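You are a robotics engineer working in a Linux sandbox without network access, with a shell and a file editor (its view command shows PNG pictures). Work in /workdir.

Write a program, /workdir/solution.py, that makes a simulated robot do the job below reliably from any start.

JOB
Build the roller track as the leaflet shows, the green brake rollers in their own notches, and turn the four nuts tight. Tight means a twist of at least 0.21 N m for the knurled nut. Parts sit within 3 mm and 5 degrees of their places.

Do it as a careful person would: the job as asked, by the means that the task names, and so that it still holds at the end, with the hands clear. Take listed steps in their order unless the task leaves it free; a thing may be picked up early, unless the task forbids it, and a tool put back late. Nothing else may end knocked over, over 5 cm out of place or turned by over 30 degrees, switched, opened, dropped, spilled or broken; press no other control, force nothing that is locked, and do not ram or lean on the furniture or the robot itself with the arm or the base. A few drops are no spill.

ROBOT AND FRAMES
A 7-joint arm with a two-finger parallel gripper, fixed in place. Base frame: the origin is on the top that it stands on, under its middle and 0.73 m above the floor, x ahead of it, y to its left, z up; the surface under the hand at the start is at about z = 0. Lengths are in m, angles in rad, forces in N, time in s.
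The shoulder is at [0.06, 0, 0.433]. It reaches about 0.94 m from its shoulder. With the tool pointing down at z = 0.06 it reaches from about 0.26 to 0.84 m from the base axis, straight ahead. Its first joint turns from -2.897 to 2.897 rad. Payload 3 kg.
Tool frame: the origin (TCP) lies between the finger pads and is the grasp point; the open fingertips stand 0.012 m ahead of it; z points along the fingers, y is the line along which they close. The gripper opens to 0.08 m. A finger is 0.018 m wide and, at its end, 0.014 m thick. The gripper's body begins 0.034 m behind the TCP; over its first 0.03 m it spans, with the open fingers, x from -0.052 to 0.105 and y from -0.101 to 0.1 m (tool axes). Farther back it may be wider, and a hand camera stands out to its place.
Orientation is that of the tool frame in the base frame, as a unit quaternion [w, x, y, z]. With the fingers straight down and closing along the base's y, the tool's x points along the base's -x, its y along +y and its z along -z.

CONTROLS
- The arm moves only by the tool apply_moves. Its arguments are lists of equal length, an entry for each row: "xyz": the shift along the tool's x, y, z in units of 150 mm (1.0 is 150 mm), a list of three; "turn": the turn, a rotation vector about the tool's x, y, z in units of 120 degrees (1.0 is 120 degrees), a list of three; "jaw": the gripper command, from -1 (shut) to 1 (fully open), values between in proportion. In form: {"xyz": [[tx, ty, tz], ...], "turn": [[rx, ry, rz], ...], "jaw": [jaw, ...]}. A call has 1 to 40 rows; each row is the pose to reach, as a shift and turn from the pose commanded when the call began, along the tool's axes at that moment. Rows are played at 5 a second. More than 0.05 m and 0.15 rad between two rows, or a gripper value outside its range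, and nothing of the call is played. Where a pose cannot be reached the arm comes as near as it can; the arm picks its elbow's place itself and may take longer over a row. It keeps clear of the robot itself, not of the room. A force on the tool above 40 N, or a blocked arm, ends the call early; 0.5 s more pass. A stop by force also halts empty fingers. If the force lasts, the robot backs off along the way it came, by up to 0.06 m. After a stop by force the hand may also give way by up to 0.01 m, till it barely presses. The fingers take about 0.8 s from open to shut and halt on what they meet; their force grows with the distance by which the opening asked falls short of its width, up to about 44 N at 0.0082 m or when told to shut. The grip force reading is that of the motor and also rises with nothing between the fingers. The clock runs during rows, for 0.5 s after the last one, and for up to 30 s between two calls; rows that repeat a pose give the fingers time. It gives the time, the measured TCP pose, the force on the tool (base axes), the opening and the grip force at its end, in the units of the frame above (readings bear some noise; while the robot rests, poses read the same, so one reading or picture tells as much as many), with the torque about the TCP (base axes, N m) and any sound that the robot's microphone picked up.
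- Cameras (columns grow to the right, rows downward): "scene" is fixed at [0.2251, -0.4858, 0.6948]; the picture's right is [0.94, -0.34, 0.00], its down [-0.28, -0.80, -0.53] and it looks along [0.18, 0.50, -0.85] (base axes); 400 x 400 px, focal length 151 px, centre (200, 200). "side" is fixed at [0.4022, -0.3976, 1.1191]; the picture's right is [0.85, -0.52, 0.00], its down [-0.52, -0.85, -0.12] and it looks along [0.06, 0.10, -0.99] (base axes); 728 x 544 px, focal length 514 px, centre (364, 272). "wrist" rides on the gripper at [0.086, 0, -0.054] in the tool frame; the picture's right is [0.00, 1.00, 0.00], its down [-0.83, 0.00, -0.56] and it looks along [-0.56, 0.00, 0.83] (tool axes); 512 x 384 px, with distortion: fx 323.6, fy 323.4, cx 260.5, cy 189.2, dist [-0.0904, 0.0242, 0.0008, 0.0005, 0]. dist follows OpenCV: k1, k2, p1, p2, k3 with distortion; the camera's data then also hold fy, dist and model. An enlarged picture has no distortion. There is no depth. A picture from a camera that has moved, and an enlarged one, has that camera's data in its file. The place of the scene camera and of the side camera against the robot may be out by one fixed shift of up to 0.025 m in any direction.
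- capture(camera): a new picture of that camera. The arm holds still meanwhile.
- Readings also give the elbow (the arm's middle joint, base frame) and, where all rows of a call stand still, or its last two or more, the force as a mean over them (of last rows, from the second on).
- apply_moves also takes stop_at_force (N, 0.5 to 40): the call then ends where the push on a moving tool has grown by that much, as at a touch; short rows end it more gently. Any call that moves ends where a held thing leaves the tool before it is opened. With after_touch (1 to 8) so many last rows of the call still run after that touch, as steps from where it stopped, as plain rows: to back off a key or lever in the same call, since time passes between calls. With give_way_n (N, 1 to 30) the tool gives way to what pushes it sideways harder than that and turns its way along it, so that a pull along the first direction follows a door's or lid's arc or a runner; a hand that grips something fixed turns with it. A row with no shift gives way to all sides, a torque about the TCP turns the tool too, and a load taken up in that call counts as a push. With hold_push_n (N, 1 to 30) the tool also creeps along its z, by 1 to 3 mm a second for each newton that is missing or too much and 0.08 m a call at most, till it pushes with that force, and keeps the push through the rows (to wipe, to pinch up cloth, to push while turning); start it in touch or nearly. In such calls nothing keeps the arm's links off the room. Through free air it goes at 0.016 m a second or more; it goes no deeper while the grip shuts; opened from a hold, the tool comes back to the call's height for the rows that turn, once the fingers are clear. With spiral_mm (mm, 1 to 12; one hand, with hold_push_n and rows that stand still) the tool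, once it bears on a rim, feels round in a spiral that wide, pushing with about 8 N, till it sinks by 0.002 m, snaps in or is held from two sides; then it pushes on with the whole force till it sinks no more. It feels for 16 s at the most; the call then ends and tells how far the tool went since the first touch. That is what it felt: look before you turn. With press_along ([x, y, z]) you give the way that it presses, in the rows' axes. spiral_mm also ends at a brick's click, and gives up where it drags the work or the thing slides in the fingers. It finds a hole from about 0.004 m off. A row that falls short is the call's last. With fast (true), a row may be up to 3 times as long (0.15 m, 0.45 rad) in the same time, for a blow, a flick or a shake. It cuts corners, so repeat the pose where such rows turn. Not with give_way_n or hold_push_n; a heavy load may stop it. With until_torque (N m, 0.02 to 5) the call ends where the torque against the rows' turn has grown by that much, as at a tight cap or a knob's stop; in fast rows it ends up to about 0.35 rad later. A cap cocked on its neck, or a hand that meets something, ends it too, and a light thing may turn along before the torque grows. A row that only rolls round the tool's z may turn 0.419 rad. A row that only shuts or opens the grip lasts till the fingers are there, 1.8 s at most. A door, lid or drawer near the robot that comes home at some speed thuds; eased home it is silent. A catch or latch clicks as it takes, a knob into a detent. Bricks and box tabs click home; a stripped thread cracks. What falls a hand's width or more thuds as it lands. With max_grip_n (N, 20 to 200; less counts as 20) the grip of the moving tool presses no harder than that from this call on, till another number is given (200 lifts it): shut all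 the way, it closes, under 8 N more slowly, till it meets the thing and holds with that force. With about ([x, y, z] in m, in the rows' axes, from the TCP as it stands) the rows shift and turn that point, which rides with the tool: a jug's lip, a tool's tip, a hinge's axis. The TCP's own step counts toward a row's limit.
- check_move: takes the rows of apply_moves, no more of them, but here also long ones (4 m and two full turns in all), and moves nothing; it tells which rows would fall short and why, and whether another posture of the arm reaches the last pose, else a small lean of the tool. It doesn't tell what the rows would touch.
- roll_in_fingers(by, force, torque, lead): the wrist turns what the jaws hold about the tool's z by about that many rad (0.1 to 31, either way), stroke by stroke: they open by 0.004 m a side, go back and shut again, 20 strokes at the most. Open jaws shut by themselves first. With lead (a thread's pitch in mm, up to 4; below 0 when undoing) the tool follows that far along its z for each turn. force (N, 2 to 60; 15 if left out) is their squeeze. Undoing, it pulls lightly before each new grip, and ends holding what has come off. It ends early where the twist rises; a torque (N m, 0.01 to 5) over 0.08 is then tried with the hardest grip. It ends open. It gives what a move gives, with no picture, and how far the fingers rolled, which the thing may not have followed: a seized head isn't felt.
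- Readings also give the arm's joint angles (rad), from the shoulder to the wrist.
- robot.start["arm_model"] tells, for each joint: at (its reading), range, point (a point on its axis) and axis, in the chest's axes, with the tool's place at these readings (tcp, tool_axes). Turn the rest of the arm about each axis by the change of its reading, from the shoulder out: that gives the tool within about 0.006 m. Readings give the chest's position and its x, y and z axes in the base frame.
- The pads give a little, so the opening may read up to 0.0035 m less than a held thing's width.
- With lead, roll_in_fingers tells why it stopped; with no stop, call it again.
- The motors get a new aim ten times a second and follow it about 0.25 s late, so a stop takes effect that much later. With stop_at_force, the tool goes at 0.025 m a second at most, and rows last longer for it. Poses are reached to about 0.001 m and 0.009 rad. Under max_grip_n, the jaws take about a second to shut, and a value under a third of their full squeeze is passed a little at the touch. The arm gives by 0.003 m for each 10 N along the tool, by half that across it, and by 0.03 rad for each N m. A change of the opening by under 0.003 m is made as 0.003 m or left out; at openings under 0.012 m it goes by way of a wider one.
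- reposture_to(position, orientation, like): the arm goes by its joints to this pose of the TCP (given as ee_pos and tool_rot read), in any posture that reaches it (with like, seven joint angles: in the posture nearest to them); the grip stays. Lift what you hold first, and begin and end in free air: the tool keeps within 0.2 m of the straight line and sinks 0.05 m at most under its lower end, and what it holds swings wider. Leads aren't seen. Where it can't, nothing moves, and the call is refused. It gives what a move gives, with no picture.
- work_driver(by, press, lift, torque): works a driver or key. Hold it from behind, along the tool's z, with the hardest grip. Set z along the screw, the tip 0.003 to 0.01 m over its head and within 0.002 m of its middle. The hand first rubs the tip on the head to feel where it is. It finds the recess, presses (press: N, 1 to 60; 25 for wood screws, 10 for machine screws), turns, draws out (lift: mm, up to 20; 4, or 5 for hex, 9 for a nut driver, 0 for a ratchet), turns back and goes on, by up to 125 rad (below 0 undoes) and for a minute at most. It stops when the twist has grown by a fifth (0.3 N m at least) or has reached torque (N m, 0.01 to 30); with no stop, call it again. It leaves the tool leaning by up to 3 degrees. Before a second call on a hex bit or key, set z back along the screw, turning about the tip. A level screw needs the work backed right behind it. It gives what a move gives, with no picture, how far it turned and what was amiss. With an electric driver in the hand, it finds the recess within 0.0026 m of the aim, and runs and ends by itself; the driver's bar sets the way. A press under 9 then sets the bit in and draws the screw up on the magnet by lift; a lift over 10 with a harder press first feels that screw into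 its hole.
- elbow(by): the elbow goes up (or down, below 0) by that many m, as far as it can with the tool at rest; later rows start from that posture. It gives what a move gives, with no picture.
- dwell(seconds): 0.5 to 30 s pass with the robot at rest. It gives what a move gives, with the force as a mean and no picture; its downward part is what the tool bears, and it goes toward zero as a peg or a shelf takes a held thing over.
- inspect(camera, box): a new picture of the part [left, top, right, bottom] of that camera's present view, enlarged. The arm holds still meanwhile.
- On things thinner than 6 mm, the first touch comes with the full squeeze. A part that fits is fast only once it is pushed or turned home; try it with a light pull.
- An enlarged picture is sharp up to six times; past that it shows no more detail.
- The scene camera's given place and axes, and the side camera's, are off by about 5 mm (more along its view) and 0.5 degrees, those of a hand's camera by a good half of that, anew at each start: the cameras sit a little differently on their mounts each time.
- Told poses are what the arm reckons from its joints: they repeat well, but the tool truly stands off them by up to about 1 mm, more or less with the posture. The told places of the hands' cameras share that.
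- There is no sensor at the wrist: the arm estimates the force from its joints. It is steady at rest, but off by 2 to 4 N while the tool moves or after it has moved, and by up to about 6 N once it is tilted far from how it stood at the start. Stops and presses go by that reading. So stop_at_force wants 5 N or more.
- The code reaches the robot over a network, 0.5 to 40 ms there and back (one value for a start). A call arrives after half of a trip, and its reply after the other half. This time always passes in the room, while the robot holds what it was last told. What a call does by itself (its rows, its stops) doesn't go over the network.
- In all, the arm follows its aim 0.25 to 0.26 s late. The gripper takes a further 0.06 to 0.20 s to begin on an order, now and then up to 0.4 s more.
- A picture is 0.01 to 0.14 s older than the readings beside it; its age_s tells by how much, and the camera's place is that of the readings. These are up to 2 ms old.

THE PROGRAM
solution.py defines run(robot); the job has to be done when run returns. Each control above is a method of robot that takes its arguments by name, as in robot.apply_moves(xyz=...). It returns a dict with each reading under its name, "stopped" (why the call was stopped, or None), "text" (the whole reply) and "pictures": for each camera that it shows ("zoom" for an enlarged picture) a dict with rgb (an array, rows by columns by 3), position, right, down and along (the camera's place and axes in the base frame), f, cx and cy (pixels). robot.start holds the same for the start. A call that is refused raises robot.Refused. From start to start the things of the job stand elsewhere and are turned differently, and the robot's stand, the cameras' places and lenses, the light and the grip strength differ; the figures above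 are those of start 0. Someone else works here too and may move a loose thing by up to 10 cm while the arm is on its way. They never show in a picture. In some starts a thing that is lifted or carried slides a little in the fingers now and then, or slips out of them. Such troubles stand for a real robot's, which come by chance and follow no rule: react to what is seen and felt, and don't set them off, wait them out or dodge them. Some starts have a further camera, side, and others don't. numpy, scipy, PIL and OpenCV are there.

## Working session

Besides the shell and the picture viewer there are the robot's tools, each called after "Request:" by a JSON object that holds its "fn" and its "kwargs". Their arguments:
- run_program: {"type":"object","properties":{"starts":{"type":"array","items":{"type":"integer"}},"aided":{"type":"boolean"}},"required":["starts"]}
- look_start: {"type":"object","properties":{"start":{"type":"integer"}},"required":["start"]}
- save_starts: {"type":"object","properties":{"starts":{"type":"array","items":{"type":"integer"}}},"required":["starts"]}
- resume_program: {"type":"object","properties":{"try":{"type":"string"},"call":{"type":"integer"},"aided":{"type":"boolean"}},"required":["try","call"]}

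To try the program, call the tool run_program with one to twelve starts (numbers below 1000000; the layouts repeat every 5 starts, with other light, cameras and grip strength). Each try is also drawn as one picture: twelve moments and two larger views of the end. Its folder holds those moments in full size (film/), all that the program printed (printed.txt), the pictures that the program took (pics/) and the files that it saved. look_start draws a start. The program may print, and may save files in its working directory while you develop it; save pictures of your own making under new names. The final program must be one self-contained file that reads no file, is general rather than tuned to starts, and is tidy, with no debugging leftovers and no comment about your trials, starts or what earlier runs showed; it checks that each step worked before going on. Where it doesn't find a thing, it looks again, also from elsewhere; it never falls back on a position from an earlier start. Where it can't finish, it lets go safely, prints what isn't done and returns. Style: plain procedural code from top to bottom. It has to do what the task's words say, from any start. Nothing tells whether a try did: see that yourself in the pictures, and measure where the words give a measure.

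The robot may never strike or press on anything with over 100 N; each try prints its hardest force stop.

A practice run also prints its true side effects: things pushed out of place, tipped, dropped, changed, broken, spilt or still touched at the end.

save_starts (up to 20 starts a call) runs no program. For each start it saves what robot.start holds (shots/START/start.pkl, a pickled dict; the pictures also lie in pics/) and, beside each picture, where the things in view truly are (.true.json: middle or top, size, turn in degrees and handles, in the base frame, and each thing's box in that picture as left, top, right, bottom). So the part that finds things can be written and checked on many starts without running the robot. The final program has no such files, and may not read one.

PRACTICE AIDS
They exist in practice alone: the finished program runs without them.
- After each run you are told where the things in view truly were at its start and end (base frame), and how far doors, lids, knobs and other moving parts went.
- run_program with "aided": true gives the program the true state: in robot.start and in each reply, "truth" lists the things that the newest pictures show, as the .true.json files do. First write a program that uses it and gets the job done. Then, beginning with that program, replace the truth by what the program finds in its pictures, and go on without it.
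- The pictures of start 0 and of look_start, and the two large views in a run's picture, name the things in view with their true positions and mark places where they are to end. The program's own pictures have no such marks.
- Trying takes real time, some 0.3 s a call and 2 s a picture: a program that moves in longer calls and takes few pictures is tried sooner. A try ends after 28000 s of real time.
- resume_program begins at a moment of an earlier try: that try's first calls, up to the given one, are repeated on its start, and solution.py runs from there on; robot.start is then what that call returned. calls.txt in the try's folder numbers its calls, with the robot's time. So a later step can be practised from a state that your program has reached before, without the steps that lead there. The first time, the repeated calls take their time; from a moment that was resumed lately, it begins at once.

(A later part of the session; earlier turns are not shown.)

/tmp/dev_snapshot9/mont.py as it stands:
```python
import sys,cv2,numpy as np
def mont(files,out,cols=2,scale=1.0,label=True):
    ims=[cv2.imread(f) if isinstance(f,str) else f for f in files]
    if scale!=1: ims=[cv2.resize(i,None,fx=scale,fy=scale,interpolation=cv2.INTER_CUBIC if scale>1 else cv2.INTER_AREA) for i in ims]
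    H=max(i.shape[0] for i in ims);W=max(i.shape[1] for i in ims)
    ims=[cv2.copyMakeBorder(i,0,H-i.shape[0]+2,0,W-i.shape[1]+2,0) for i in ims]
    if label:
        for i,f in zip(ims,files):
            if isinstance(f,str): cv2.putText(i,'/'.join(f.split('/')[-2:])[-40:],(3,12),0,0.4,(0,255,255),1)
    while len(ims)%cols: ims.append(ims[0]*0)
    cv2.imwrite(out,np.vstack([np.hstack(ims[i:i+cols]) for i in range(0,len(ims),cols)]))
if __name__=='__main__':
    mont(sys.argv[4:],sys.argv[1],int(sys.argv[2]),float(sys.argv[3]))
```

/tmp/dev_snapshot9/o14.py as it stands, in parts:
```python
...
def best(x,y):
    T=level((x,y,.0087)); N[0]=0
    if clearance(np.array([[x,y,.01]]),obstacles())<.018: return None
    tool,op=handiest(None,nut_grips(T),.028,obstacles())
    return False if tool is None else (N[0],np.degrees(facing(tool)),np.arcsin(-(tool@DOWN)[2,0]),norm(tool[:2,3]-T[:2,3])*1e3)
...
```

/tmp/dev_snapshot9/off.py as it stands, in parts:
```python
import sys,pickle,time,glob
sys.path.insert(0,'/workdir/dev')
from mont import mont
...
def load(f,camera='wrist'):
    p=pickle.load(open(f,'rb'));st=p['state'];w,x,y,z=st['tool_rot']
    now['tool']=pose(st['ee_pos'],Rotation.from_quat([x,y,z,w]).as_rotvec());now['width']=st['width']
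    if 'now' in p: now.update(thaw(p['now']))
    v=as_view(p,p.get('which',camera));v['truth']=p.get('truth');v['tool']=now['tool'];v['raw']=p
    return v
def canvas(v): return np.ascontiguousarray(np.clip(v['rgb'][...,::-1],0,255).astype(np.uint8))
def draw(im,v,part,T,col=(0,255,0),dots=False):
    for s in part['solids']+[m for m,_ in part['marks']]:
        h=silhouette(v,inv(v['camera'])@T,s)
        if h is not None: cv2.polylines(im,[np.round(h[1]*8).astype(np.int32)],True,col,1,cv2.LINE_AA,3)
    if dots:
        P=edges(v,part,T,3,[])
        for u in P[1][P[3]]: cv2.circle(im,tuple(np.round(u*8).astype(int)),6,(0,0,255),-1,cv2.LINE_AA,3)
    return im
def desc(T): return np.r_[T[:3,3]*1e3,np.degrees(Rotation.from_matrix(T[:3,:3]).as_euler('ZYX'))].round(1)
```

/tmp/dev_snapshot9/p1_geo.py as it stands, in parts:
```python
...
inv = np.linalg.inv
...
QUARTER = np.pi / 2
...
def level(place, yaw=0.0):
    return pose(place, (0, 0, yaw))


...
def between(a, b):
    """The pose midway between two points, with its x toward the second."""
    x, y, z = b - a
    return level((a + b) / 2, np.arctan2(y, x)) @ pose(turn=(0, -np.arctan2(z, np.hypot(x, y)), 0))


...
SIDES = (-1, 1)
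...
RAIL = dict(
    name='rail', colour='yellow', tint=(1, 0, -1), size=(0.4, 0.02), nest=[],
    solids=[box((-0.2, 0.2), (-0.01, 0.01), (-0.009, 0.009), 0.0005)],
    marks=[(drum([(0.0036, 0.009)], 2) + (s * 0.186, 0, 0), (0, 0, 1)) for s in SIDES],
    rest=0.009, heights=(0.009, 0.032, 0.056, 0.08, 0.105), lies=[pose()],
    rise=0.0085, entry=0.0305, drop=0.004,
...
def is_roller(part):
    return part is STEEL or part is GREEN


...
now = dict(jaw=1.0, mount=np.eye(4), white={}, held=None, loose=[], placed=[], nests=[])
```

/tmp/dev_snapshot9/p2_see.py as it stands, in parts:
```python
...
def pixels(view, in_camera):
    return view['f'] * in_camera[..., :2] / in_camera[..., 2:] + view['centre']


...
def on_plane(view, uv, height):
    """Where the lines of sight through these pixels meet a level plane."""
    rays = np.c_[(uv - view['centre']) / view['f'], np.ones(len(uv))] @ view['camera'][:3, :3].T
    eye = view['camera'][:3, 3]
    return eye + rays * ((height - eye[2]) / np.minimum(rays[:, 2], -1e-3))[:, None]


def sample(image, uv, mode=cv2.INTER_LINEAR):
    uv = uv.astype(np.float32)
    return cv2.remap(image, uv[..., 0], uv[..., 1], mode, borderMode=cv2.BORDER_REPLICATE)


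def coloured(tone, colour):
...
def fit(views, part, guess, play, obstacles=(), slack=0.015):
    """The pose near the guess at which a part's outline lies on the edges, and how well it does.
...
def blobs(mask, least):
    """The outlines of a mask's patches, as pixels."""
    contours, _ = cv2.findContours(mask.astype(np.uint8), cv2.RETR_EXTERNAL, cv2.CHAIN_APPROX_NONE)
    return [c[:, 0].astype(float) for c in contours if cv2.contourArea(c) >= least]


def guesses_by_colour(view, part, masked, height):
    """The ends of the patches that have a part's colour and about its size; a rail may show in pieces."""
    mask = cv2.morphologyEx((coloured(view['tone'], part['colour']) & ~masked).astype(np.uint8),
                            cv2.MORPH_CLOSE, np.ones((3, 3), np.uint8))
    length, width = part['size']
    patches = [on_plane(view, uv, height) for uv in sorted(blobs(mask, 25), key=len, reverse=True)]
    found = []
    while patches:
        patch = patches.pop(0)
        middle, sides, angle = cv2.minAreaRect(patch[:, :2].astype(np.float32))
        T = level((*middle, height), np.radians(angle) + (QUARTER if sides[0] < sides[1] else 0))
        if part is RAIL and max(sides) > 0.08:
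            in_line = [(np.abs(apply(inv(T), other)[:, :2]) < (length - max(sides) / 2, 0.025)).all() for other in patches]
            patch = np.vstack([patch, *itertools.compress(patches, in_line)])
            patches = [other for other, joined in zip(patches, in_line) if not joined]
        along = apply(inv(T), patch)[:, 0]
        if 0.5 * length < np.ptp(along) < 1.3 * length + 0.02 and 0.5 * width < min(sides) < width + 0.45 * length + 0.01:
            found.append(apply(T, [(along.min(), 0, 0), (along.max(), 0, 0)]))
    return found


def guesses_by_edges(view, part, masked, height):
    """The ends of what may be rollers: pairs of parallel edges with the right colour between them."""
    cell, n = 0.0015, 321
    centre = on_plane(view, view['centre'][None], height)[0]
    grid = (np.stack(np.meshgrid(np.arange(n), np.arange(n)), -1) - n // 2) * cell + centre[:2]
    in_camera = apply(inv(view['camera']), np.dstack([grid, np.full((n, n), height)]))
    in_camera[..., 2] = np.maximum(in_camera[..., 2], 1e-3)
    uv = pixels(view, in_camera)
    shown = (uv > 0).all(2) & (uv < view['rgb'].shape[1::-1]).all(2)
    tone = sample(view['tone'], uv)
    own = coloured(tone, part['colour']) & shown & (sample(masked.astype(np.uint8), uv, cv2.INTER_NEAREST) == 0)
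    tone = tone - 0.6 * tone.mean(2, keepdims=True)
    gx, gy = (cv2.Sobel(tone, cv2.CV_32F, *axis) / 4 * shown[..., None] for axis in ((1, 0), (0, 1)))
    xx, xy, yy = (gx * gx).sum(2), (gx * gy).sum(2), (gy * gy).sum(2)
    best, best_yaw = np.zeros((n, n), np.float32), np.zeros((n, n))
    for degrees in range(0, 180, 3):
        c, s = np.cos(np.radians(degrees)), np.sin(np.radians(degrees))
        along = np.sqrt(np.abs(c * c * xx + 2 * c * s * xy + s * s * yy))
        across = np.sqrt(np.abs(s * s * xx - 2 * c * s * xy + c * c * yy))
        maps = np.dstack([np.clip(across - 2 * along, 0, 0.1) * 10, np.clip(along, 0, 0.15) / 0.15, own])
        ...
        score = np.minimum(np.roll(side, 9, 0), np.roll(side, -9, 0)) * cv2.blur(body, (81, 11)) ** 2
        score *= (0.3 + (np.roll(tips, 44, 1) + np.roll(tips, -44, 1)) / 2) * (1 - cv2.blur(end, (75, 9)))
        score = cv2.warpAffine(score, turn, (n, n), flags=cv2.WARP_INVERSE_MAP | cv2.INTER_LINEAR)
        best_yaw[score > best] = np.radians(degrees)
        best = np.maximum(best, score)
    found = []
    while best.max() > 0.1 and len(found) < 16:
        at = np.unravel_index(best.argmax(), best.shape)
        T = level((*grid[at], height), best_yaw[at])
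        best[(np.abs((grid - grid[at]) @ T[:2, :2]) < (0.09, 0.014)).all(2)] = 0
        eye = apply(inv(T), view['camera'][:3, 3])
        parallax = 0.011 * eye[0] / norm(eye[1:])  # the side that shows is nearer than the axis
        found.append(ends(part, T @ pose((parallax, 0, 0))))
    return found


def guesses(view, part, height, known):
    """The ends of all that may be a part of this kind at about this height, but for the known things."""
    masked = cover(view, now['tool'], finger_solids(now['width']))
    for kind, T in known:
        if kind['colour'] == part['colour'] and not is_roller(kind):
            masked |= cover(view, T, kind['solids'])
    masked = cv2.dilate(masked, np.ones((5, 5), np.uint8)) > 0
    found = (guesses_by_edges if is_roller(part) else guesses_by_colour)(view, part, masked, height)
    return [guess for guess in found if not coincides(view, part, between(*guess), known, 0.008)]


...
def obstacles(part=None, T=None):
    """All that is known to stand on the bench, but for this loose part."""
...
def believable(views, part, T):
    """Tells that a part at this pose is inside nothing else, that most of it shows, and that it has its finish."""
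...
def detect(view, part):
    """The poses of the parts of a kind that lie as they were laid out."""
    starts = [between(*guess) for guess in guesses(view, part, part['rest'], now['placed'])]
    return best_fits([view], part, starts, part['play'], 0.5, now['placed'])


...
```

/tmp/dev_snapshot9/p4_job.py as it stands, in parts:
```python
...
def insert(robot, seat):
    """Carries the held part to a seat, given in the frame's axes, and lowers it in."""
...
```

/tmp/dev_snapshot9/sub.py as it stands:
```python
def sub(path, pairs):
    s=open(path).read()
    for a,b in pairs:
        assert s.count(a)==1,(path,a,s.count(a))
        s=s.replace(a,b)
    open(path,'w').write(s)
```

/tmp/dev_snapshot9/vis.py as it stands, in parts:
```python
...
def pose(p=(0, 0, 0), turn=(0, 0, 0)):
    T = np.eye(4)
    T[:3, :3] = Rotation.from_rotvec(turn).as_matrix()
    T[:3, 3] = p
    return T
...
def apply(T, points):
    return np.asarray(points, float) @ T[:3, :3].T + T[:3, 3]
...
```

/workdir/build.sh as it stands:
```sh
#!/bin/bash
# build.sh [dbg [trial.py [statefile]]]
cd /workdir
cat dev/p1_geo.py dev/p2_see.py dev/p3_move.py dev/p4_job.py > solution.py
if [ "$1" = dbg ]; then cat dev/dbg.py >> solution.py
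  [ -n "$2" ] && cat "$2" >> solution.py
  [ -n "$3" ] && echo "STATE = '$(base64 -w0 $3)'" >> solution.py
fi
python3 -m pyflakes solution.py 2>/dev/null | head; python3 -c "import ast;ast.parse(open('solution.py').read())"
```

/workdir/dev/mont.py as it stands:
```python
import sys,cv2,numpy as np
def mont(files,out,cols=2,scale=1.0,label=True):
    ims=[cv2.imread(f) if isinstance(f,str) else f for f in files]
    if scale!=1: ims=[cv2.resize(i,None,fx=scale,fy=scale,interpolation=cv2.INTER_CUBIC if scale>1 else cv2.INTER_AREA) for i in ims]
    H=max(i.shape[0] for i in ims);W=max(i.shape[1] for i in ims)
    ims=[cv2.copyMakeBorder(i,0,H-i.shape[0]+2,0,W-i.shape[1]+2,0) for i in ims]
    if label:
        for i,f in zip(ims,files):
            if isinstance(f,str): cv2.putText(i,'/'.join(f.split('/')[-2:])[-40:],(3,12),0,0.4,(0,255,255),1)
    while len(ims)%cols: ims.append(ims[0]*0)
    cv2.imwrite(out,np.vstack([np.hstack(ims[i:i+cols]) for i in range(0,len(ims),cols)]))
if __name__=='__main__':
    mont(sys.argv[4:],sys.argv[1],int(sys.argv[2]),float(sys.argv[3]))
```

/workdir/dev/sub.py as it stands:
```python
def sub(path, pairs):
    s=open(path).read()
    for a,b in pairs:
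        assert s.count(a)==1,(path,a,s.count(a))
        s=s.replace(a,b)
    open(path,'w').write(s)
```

View /workdir/v/a.png

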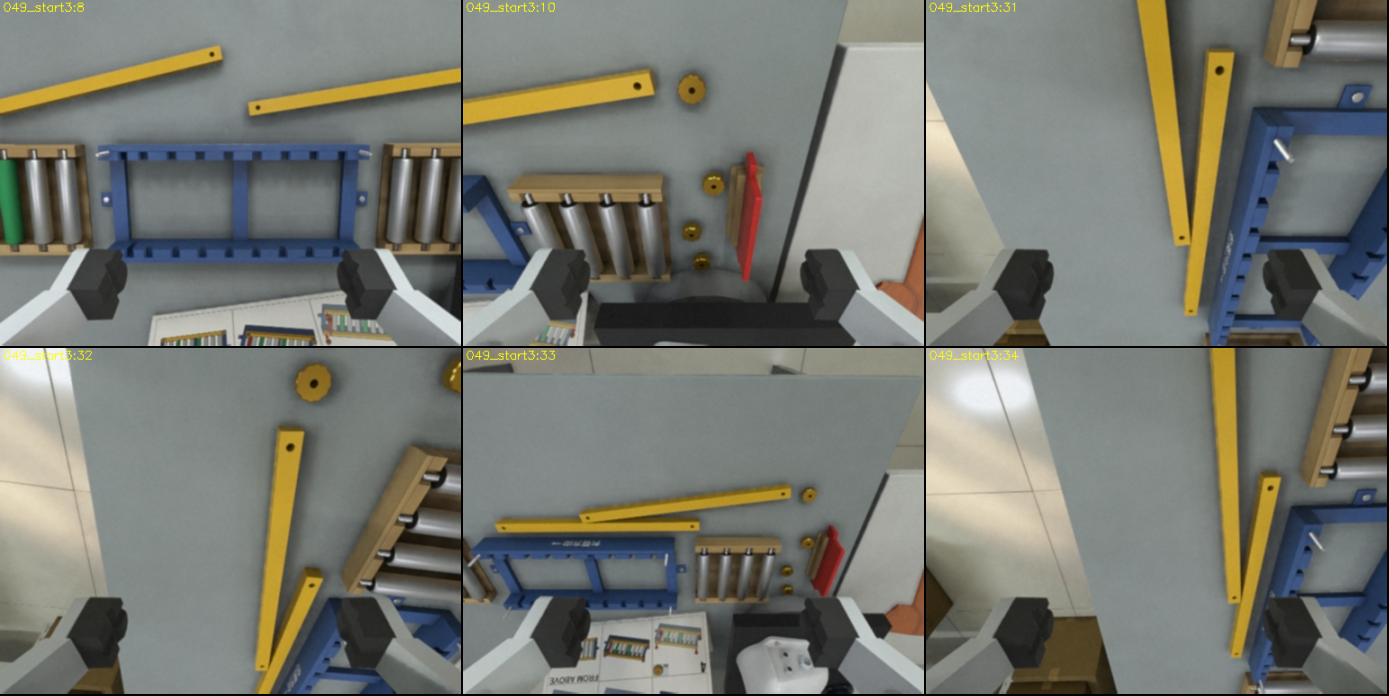

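```bash
cd /workdir/dev; cat > /tmp/p.py <<'EOF'
import sys; sys.path.insert(0,'/workdir/dev')
from sub import sub
s=open('/workdir/dev/p2_see.py').read()
a=s.index('def guesses_by_colour'); b=s.index("    tone = tone - 0.6 * tone.mean")
new='''def guesses_by_colour(view, part, masked, height):
    """The ends of the patches that have a part's colour and about its size."""
    mask = cv2.morphologyEx((coloured(view['tone'], part['colour']) & ~masked).astype(np.uint8),
                            cv2.MORPH_CLOSE, np.ones((3, 3), np.uint8))
    length, width = part['size']
    found = []
    for uv in blobs(mask, 25):
        middle, sides, angle = cv2.minAreaRect(on_plane(view, uv, height)[:, :2].astype(np.float32))
        T = level((*middle, height), np.radians(angle) + (QUARTER if sides[0] < sides[1] else 0))
        short, long = sorted(sides)
        if 0.5 * length < long < 1.3 * length + 0.02 and 0.5 * width < short < width + 0.45 * length + 0.01:
            found.append(apply(T, [(s * long / 2, 0, 0) for s in SIDES]))
    return found


def from_above(view, part, masked, height, cell):
    """The picture as a map of a level plane: its points, their tones, which show and which have a part's colour."""
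    steps = np.arange(-160, 161) * cell
    grid = np.dstack([*np.meshgrid(steps, steps), np.zeros((len(steps), len(steps)))])
    grid += on_plane(view, view['centre'][None], height)[0]
    in_camera = apply(inv(view['camera']), grid)
    in_camera[..., 2] = np.maximum(in_camera[..., 2], 1e-3)
    uv = pixels(view, in_camera)
    shown = (uv > 0).all(2) & (uv < view['rgb'].shape[1::-1]).all(2)
    tone = sample(view['tone'], uv)
    own = coloured(tone, part['colour']) & shown & (sample(masked.astype(np.uint8), uv, cv2.INTER_NEAREST) == 0)
    return grid, tone, shown, own


def guesses_by_strips(view, part, masked, height):
    """The ends of what may be rails: the fullest strips of their colour, also measured off from either end."""
    grid, _, _, own = from_above(view, part, masked, height, 0.003)
    points = unused = grid[own]
    lines = [level(grid.mean((0, 1)), yaw) for yaw in np.radians(np.arange(180))]
    offsets, length = np.arange(-0.7, 0.7, 0.002), part['size'][0]
    found = []
    while len(unused) > 200 and len(found) < 12:
        counts = [np.histogram(apply(inv(T), unused)[:, 1], offsets - 0.001)[0] for T in lines]
        counts = np.array([np.convolve(count, np.hanning(19), 'same') for count in counts])
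        line, offset = np.unravel_index(counts.argmax(), counts.shape)
        T = lines[line] @ pose((0, offsets[offset], 0))
        along, across, _ = apply(inv(T), points).T
        along = np.sort(along[np.abs(across) < 0.008])
        runs = [run for run in np.split(along, np.flatnonzero(np.diff(along) > 0.007) + 1) if len(run) > 75]
        if sum(map(np.ptp, runs)) < 0.35 * length:
            break
        first, last = runs[0][0], runs[-1][-1]
        spans = (first, last), (first, first + length), (last - length, last)
        found += [apply(T, [(x, 0, 0) for x in span]) for span in spans]
        unused = unused[np.abs(apply(inv(T), unused)[:, 1]) > 0.02]
    return found


def guesses_by_edges(view, part, masked, height):
    """The ends of what may be rollers: pairs of parallel edges with the right colour between them."""
    grid, tone, shown, own = from_above(view, part, masked, height, 0.0015)
    n = len(grid)
'''
s=s[:a]+new+s[b:]
open('/workdir/dev/p2_see.py','w').write(s)
sub('/workdir/dev/p2_see.py',[
("T = level((*grid[at], height), best_yaw[at])\n        best[(np.abs((grid - grid[at]) @ T[:2, :2]) < (0.09, 0.014)).all(2)] = 0",
 "T = level(grid[at], best_yaw[at])\n        best[(np.abs(apply(inv(T), grid)[..., :2]) < (0.09, 0.014)).all(2)] = 0"),
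("""    found = (guesses_by_edges if is_roller(part) else guesses_by_colour)(view, part, masked, height)
""","""    finder = guesses_by_edges if is_roller(part) else guesses_by_strips if part is RAIL else guesses_by_colour
    found = finder(view, part, masked, height)
"""),
])
EOF
python3 /tmp/p.py
cat > t_rail.py <<'EOF'
from off import *
import os
out=[]
for a in sys.argv[1:]:
    r,ns=a.split(':');d=glob.glob(f'/workdir/runs/{r}*')[0]
    for n in ns.split(','):
        v=load(f'{d}/v{int(n):03d}.pkl');now['loose']=[(k,T) for k,T in now['loose'] if k is not RAIL]
        t0=time.time();g=guesses(v,RAIL,.009,now['placed']);t1=time.time();F=detect(v,RAIL)
        print(r,n,len(g),round(t1-t0,2),round(time.time()-t1,2),[desc(T)[:4].tolist() for T in F],'| truth',[(np.array(t['centre'])*1e3).round().tolist()+[t['yaw']] for t in (v['truth'] or []) if 'rail' in t['name']])
EOF
python3 t_rail.py 049_start3:7,8,9,10,31,32,33,34 049_start0:7,8,9,10 042_start1:7,8,9,10 042_start2:7,8,9,10 042_start4:7,8,9,10
```

```text
049_start3 7 3 0.45 0.56 [[688.4, -389.1, 9.0, 12.9]] | truth [[254.0, -381.0, 9.0, 9.0], [689.0, -389.0, 9.0, 13.0]]
049_start3 8 6 0.47 0.78 [[688.2, -389.1, 9.0, 12.9], [253.2, -381.4, 9.0, 8.8]] | truth [[254.0, -381.0, 9.0, 9.0], [689.0, -389.0, 9.0, 13.0]]
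049_start3 9 3 0.48 0.69 [[253.7, -380.5, 9.0, 8.8]] | truth [[254.0, -381.0, 9.0, 9.0], [689.0, -389.0, 9.0, 13.0]]
049_start3 10 3 0.49 0.71 [[254.1, -380.4, 9.0, 8.9]] | truth [[254.0, -381.0, 9.0, 9.0], [689.0, -389.0, 9.0, 13.0]]
049_start3 31 6 0.49 0.68 [[424.4, -333.7, 8.9, 0.6], [423.9, -358.5, 9.0, 8.3]] | truth [[255.0, -384.0, 9.0, 8.0], [424.0, -335.0, 9.0, 1.0]]
049_start3 32 6 0.32 0.52 [[424.0, -334.0, 9.0, 0.7], [254.8, -382.6, 9.0, 8.3]] | truth [[255.0, -384.0, 9.0, 8.0], [424.0, -335.0, 9.0, 1.0]]
049_start3 33 6 0.33 0.54 [[423.6, -332.9, 9.0, 0.4], [253.8, -382.0, 9.0, 8.2]] | truth [[255.0, -384.0, 9.0, 8.0], [424.0, -335.0, 9.0, 1.0]]
049_start3 34 9 0.33 0.66 [[424.0, -333.4, 9.0, 0.7], [271.1, -379.9, 9.0, 8.3]] | truth [[255.0, -384.0, 9.0, 8.0], [424.0, -335.0, 9.0, 1.0]]
049_start0 7 3 0.3 0.38 [[636.9, -341.3, 9.0, -0.5]] | truth [[331.0, -405.0, 9.0, 6.0], [637.0, -343.0, 9.0, -1.0]]
049_start0 8 6 0.33 0.5 [[636.3, -341.7, 8.9, -0.5], [330.1, -403.8, 9.0, 5.4]] | truth [[331.0, -405.0, 9.0, 6.0], [637.0, -343.0, 9.0, -1.0]]
049_start0 9 3 0.31 0.42 [[330.6, -403.9, 9.0, 5.6]] | truth [[331.0, -405.0, 9.0, 6.0], [637.0, -343.0, 9.0, -1.0]]
049_start0 10 0 0.31 0.31 [] | truth [[331.0, -405.0, 9.0, 6.0], [637.0, -343.0, 9.0, -1.0]]
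042_start1 7 3 0.31 0.37 [[644.3, -357.1, 9.0, 4.8]] | truth [[377.0, -415.0, 9.0, 1.0], [644.0, -357.0, 9.0, 5.0]]
042_start1 8 6 0.32 0.51 [[377.4, -414.5, 9.0, 1.4], [644.8, -356.3, 9.0, 4.8]] | truth [[377.0, -415.0, 9.0, 1.0], [644.0, -357.0, 9.0, 5.0]]
042_start1 9 3 0.31 0.42 [[376.8, -415.0, 9.0, 1.4]] | truth [[377.0, -415.0, 9.0, 1.0], [644.0, -357.0, 9.0, 5.0]]
042_start1 10 0 0.43 0.3 [] | truth [[377.0, -415.0, 9.0, 1.0], [644.0, -357.0, 9.0, 5.0]]
042_start2 7 3 0.31 0.37 [[724.9, -342.5, 9.0, 177.7]] | truth [[256.0, -392.0, 9.0, 13.0], [726.0, -342.0, 9.0, -2.0]]
042_start2 8 6 0.3 0.47 [[725.2, -342.7, 9.0, 177.8], [366.8, -365.3, 9.0, 13.1]] | truth [[256.0, -392.0, 9.0, 13.0], [726.0, -342.0, 9.0, -2.0]]
042_start2 9 3 0.31 0.41 [[236.5, -395.8, 9.0, 13.1]] | truth [[256.0, -392.0, 9.0, 13.0], [726.0, -342.0, 9.0, -2.0]]
042_start2 10 3 0.31 0.45 [[255.2, -391.3, 8.9, 13.2]] | truth [[256.0, -392.0, 9.0, 13.0], [726.0, -342.0, 9.0, -2.0]]
042_start4 7 3 0.3 0.37 [[725.7, -335.1, 9.0, 4.0]] | truth [[321.0, -403.0, 9.0, 2.0], [726.0, -335.0, 9.0, 4.0]]
042_start4 8 6 0.32 0.5 [[320.3, -403.0, 9.0, 2.3], [649.2, -341.3, 9.0, 4.0]] | truth [[321.0, -403.0, 9.0, 2.0], [726.0, -335.0, 9.0, 4.0]]
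042_start4 9 3 0.31 0.42 [[320.4, -403.2, 9.0, 2.3]] | truth [[321.0, -403.0, 9.0, 2.0], [726.0, -335.0, 9.0, 4.0]]
042_start4 10 0 0.3 0.3 [] | truth [[321.0, -403.0, 9.0, 2.0], [726.0, -335.0, 9.0, 4.0]]
```

```bash
cd /workdir/dev; cat > t_rail2.py <<'EOF'
from off import *
out=[]
for a in sys.argv[1:]:
    r,ns=a.split(':');d=glob.glob(f'/workdir/runs/{r}*')[0]
    for n in ns.split(','):
        v=load(f'{d}/v{int(n):03d}.pkl');now['loose']=[(k,T) for k,T in now['loose'] if k is not RAIL];im=canvas(v)
        for g in guesses(v,RAIL,.009,now['placed']):
            T0=between(*g);T,ag=fit([v],RAIL,T0,RAIL['play'],obstacles(RAIL,T0),.008)
            print(r,n,desc(T0)[:4],desc(T)[:4],round(ag,2),believable([v],RAIL,T))
        for T in detect(v,RAIL): draw(im,v,RAIL,T)
        out.append(im)
mont(out,'/workdir/v/a.png',2,1.2)
EOF
python3 t_rail2.py 042_start2:8,9 042_start4:8 049_start3:34
```

```text
042_start2 8 [ 368.7 -369.1    9.    11. ] [ 366.8 -365.3    9.    13.1] 0.51 True
042_start2 8 [ 325.3 -377.6    9.    11. ] [ 324.6 -375.1    9.    13.1] 0.51 True
042_start2 8 [ 412.  -360.7    9.    11. ] [ 410.6 -355.1    9.    13.1] 0.42 True
042_start2 8 [ 687.9 -343.9    9.   179. ] [ 688.  -341.3    9.   177.7] 0.51 True
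042_start2 8 [ 650.  -343.3    9.   179. ] [ 650.3 -339.8    9.   177.8] 0.5 True
042_start2 8 [ 725.7 -344.6    9.   179. ] [ 725.2 -342.7    9.   177.8] 1.0 True
042_start2 9 [ 236.5 -395.6    9.    13. ] [ 236.5 -395.8    9.    13.1] 0.97 True
042_start2 9 [ 251.6 -392.1    9.    13. ] [ 251.6 -392.3    9.    13.1] 0.96 True
042_start2 9 [ 221.4 -399.1    9.    13. ] [ 221.4 -399.3    9.    13.1] 0.89 True
042_start4 8 [ 487.3 -370.1    9.     8. ] [ 468.3 -372.9    9.    10.6] 0.23 True
042_start4 8 [ 325.5 -392.8    9.     8. ] [ 320.3 -403.     9.     2.3] 0.99 True
042_start4 8 [ 649.1 -347.4    9.     8. ] [ 649.2 -341.3    9.     4. ] 0.5 True
042_start4 8 [ 340.9 -411.     9.     5. ] [ 339.  -403.1    9.     2.3] 0.5 True
042_start4 8 [ 363.1 -409.     9.     5. ] [ 359.  -402.3    9.     2.1] 0.52 True
042_start4 8 [ 318.6 -412.9    9.     5. ] [ 320.5 -403.7    9.     2.4] 0.99 True
049_start3 34 [ 362.3 -363.5    9.     9. ] [ 347.7 -368.5    9.     8.4] 0.49 True
049_start3 34 [ 288.  -375.2    9.     9. ] [ 271.1 -379.9    9.     8.3] 0.72 True
049_start3 34 [ 436.5 -351.7    9.     9. ] [ 424.5 -357.3    9.     8.3] 0.55 True
049_start3 34 [ 428.8 -327.3    9.     3. ] [ 424.  -333.4    9.     0.7] 0.96 True
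049_start3 34 [ 423.  -327.6    9.     3. ] [ 423.9 -333.5    9.     0.7] 0.96 True
049_start3 34 [ 434.5 -327.     9.     3. ] [ 423.8 -333.4    9.     0.7] 0.96 True
049_start3 34 [ 748.6 -729.1    9.    97. ] [ 748.6 -729.1    9.    97. ] 0.0 False
049_start3 34 [ 732.8 -600.4    9.    97. ] [ 732.8 -600.4    9.    97. ] 0.0 False
049_start3 34 [ 764.4 -857.8    9.    97. ] [ 764.4 -857.8    9.    97. ] 0.0 True
```

View /workdir/v/a.png

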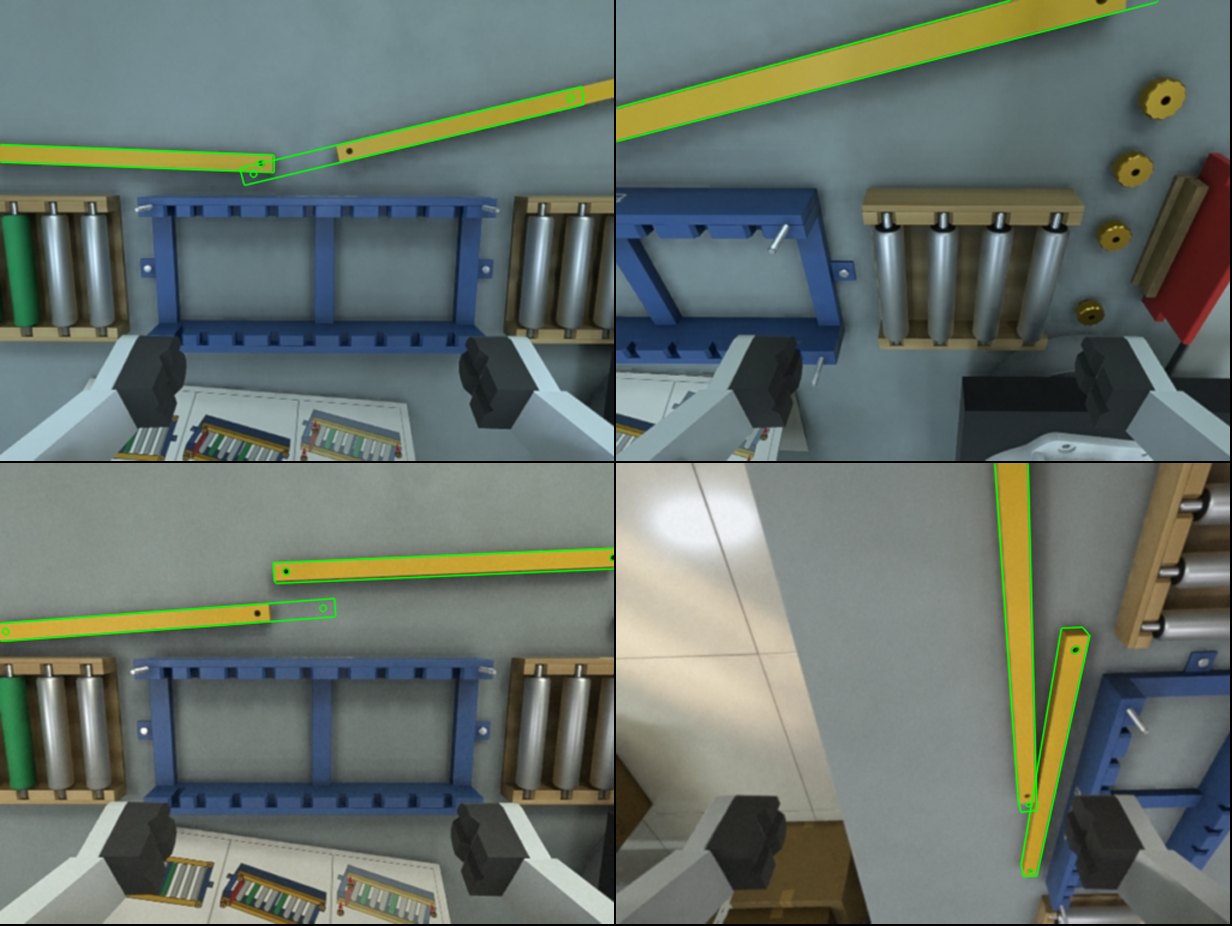

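```bash
cd /workdir/dev; cat > /tmp/p.py <<'EOF'
s=open('/workdir/dev/p2_see.py').read()
a=s.index('def guesses_by_strips'); b=s.index("def guesses_by_edges")
new='''def fullest_line(points):
    """A pose whose x axis runs through the most of these level points."""
    lines = [level(points.mean(0), yaw) for yaw in np.radians(np.arange(0, 180, 2))]
    offsets = np.arange(-1, 1, 0.002)
    counts = [np.histogram(apply(inv(T), points)[:, 1], offsets - 0.001)[0] for T in lines]
    counts = np.array([np.convolve(count, np.hanning(19), 'same') for count in counts])
    line, offset = np.unravel_index(counts.argmax(), counts.shape)
    return lines[line] @ pose((0, offsets[offset], 0))


def guesses_by_strips(view, part, masked, height):
    """The ends of what may be rails: unbroken strips of their colour, also measured off from either end."""
    grid, _, _, own = from_above(view, part, masked, height, 0.003)
    points, length = grid[own], part['size'][0]
    unused = np.ones(len(points), bool)
    found = []
    for _ in range(5):
        if unused.sum() < 200:
            break
        T = fullest_line(points[unused])
        for _ in range(3):
            along, across, _ = apply(inv(T), points).T
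            strip = np.argsort(along)[np.abs(across[np.argsort(along)]) < 0.018]
            strip = max(np.split(strip, np.flatnonzero(np.diff(along[strip]) > 0.007) + 1), key=lambda k: unused[k].sum())
            dx, dy, x, y = cv2.fitLine(points[strip, :2], cv2.DIST_L2, 0, 0.001, 0.001).ravel()
            T = level((x, y, height), np.arctan2(dy, dx))
        unused[strip] = False
        first, last = np.percentile(apply(inv(T), points[strip])[:, 0], (0.2, 99.8))
        if last - first > 0.3 * length:
            spans = (first, last), (first, first + length), (last - length, last)
            found += [apply(T, [(x, 0, 0) for x in span]) for span in spans]
    return found


'''
open('/workdir/dev/p2_see.py','w').write(s[:a]+new+s[b:])
EOF
python3 /tmp/p.py; python3 t_rail.py 049_start3:7,8,9,10,31,32,33,34 049_start0:7,8,9,10 042_start1:7,8,9,10 042_start2:7,8,9,10 042_start4:7,8,9,10 | cut -c1-200
```

```text
049_start3 7 3 0.04 0.13 [[688.7, -389.0, 9.0, 12.9]] | truth [[254.0, -381.0, 9.0, 9.0], [689.0, -389.0, 9.0, 13.0]]
049_start3 8 6 0.05 0.23 [[253.2, -381.4, 9.0, 8.8], [688.2, -389.1, 9.0, 12.9]] | truth [[254.0, -381.0, 9.0, 9.0], [689.0, -389.0, 9.0, 13.0]]
049_start3 9 3 0.04 0.15 [[253.7, -380.5, 9.0, 8.8]] | truth [[254.0, -381.0, 9.0, 9.0], [689.0, -389.0, 9.0, 13.0]]
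049_start3 10 3 0.04 0.18 [[254.1, -380.4, 9.0, 8.9]] | truth [[254.0, -381.0, 9.0, 9.0], [689.0, -389.0, 9.0, 13.0]]
049_start3 31 6 0.04 0.3 [[424.4, -333.7, 8.9, 0.6], [424.0, -358.4, 9.0, 8.3]] | truth [[255.0, -384.0, 9.0, 8.0], [424.0, -335.0, 9.0, 1.0]]
049_start3 32 6 0.04 0.33 [[423.8, -334.0, 9.0, 0.7], [254.8, -382.6, 9.0, 8.3]] | truth [[255.0, -384.0, 9.0, 8.0], [424.0, -335.0, 9.0, 1.0]]
049_start3 33 6 0.06 0.28 [[423.7, -332.9, 9.0, 0.4], [254.1, -381.9, 9.0, 8.2]] | truth [[255.0, -384.0, 9.0, 8.0], [424.0, -335.0, 9.0, 1.0]]
049_start3 34 9 0.05 0.28 [[424.0, -333.5, 9.0, 0.7], [302.9, -375.2, 9.0, 8.3]] | truth [[255.0, -384.0, 9.0, 8.0], [424.0, -335.0, 9.0, 1.0]]
049_start0 7 3 0.02 0.09 [[636.7, -341.3, 9.0, -0.6]] | truth [[331.0, -405.0, 9.0, 6.0], [637.0, -343.0, 9.0, -1.0]]
049_start0 8 6 0.05 0.22 [[636.3, -341.7, 8.9, -0.5], [329.6, -403.8, 9.0, 5.5]] | truth [[331.0, -405.0, 9.0, 6.0], [637.0, -343.0, 9.0, -1.0]]
049_start0 9 3 0.04 0.15 [[330.6, -403.9, 9.0, 5.6]] | truth [[331.0, -405.0, 9.0, 6.0], [637.0, -343.0, 9.0, -1.0]]
049_start0 10 0 0.04 0.04 [] | truth [[331.0, -405.0, 9.0, 6.0], [637.0, -343.0, 9.0, -1.0]]
042_start1 7 3 0.02 0.09 [[644.6, -357.1, 9.0, 4.8]] | truth [[377.0, -415.0, 9.0, 1.0], [644.0, -357.0, 9.0, 5.0]]
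042_start1 8 6 0.06 0.24 [[377.2, -414.5, 8.9, 1.4], [644.5, -356.4, 9.0, 4.8]] | truth [[377.0, -415.0, 9.0, 1.0], [644.0, -357.0, 9.0, 5.0]]
042_start1 9 3 0.04 0.15 [[376.8, -415.0, 9.0, 1.4]] | truth [[377.0, -415.0, 9.0, 1.0], [644.0, -357.0, 9.0, 5.0]]
042_start1 10 0 0.04 0.04 [] | truth [[377.0, -415.0, 9.0, 1.0], [644.0, -357.0, 9.0, 5.0]]
042_start2 7 3 0.02 0.1 [[724.9, -342.5, 9.0, -2.3]] | truth [[256.0, -392.0, 9.0, 13.0], [726.0, -342.0, 9.0, -2.0]]
042_start2 8 6 0.04 0.2 [[253.8, -391.6, 9.0, 13.1], [725.3, -342.7, 9.0, -2.3]] | truth [[256.0, -392.0, 9.0, 13.0], [726.0, -342.0, 9.0, -2.0]]
042_start2 9 3 0.04 0.14 [[256.0, -391.2, 9.0, 13.1]] | truth [[256.0, -392.0, 9.0, 13.0], [726.0, -342.0, 9.0, -2.0]]
042_start2 10 3 0.04 0.17 [[255.0, -391.3, 8.9, 13.2]] | truth [[256.0, -392.0, 9.0, 13.0], [726.0, -342.0, 9.0, -2.0]]
042_start4 7 3 0.02 0.1 [[725.8, -335.1, 9.0, 4.1]] | truth [[321.0, -403.0, 9.0, 2.0], [726.0, -335.0, 9.0, 4.0]]
042_start4 8 6 0.04 0.2 [[320.5, -403.4, 9.0, 2.1], [726.5, -335.9, 9.0, 4.0]] | truth [[321.0, -403.0, 9.0, 2.0], [726.0, -335.0, 9.0, 4.0]]
042_start4 9 3 0.05 0.15 [[320.4, -403.2, 9.0, 2.3]] | truth [[321.0, -403.0, 9.0, 2.0], [726.0, -335.0, 9.0, 4.0]]
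042_start4 10 3 0.04 0.18 [[320.5, -403.4, 9.0, 2.4]] | truth [[321.0, -403.0, 9.0, 2.0], [726.0, -335.0, 9.0, 4.0]]
```

```bash
cd /workdir; python3 -c "
import cv2,numpy as np
print(cv2.fitLine(np.array([[1.,2.]]),cv2.DIST_L2,0,.001,.001).ravel())"; ./build.sh dbg
```

```text
[1. 0. 1. 2.]
```

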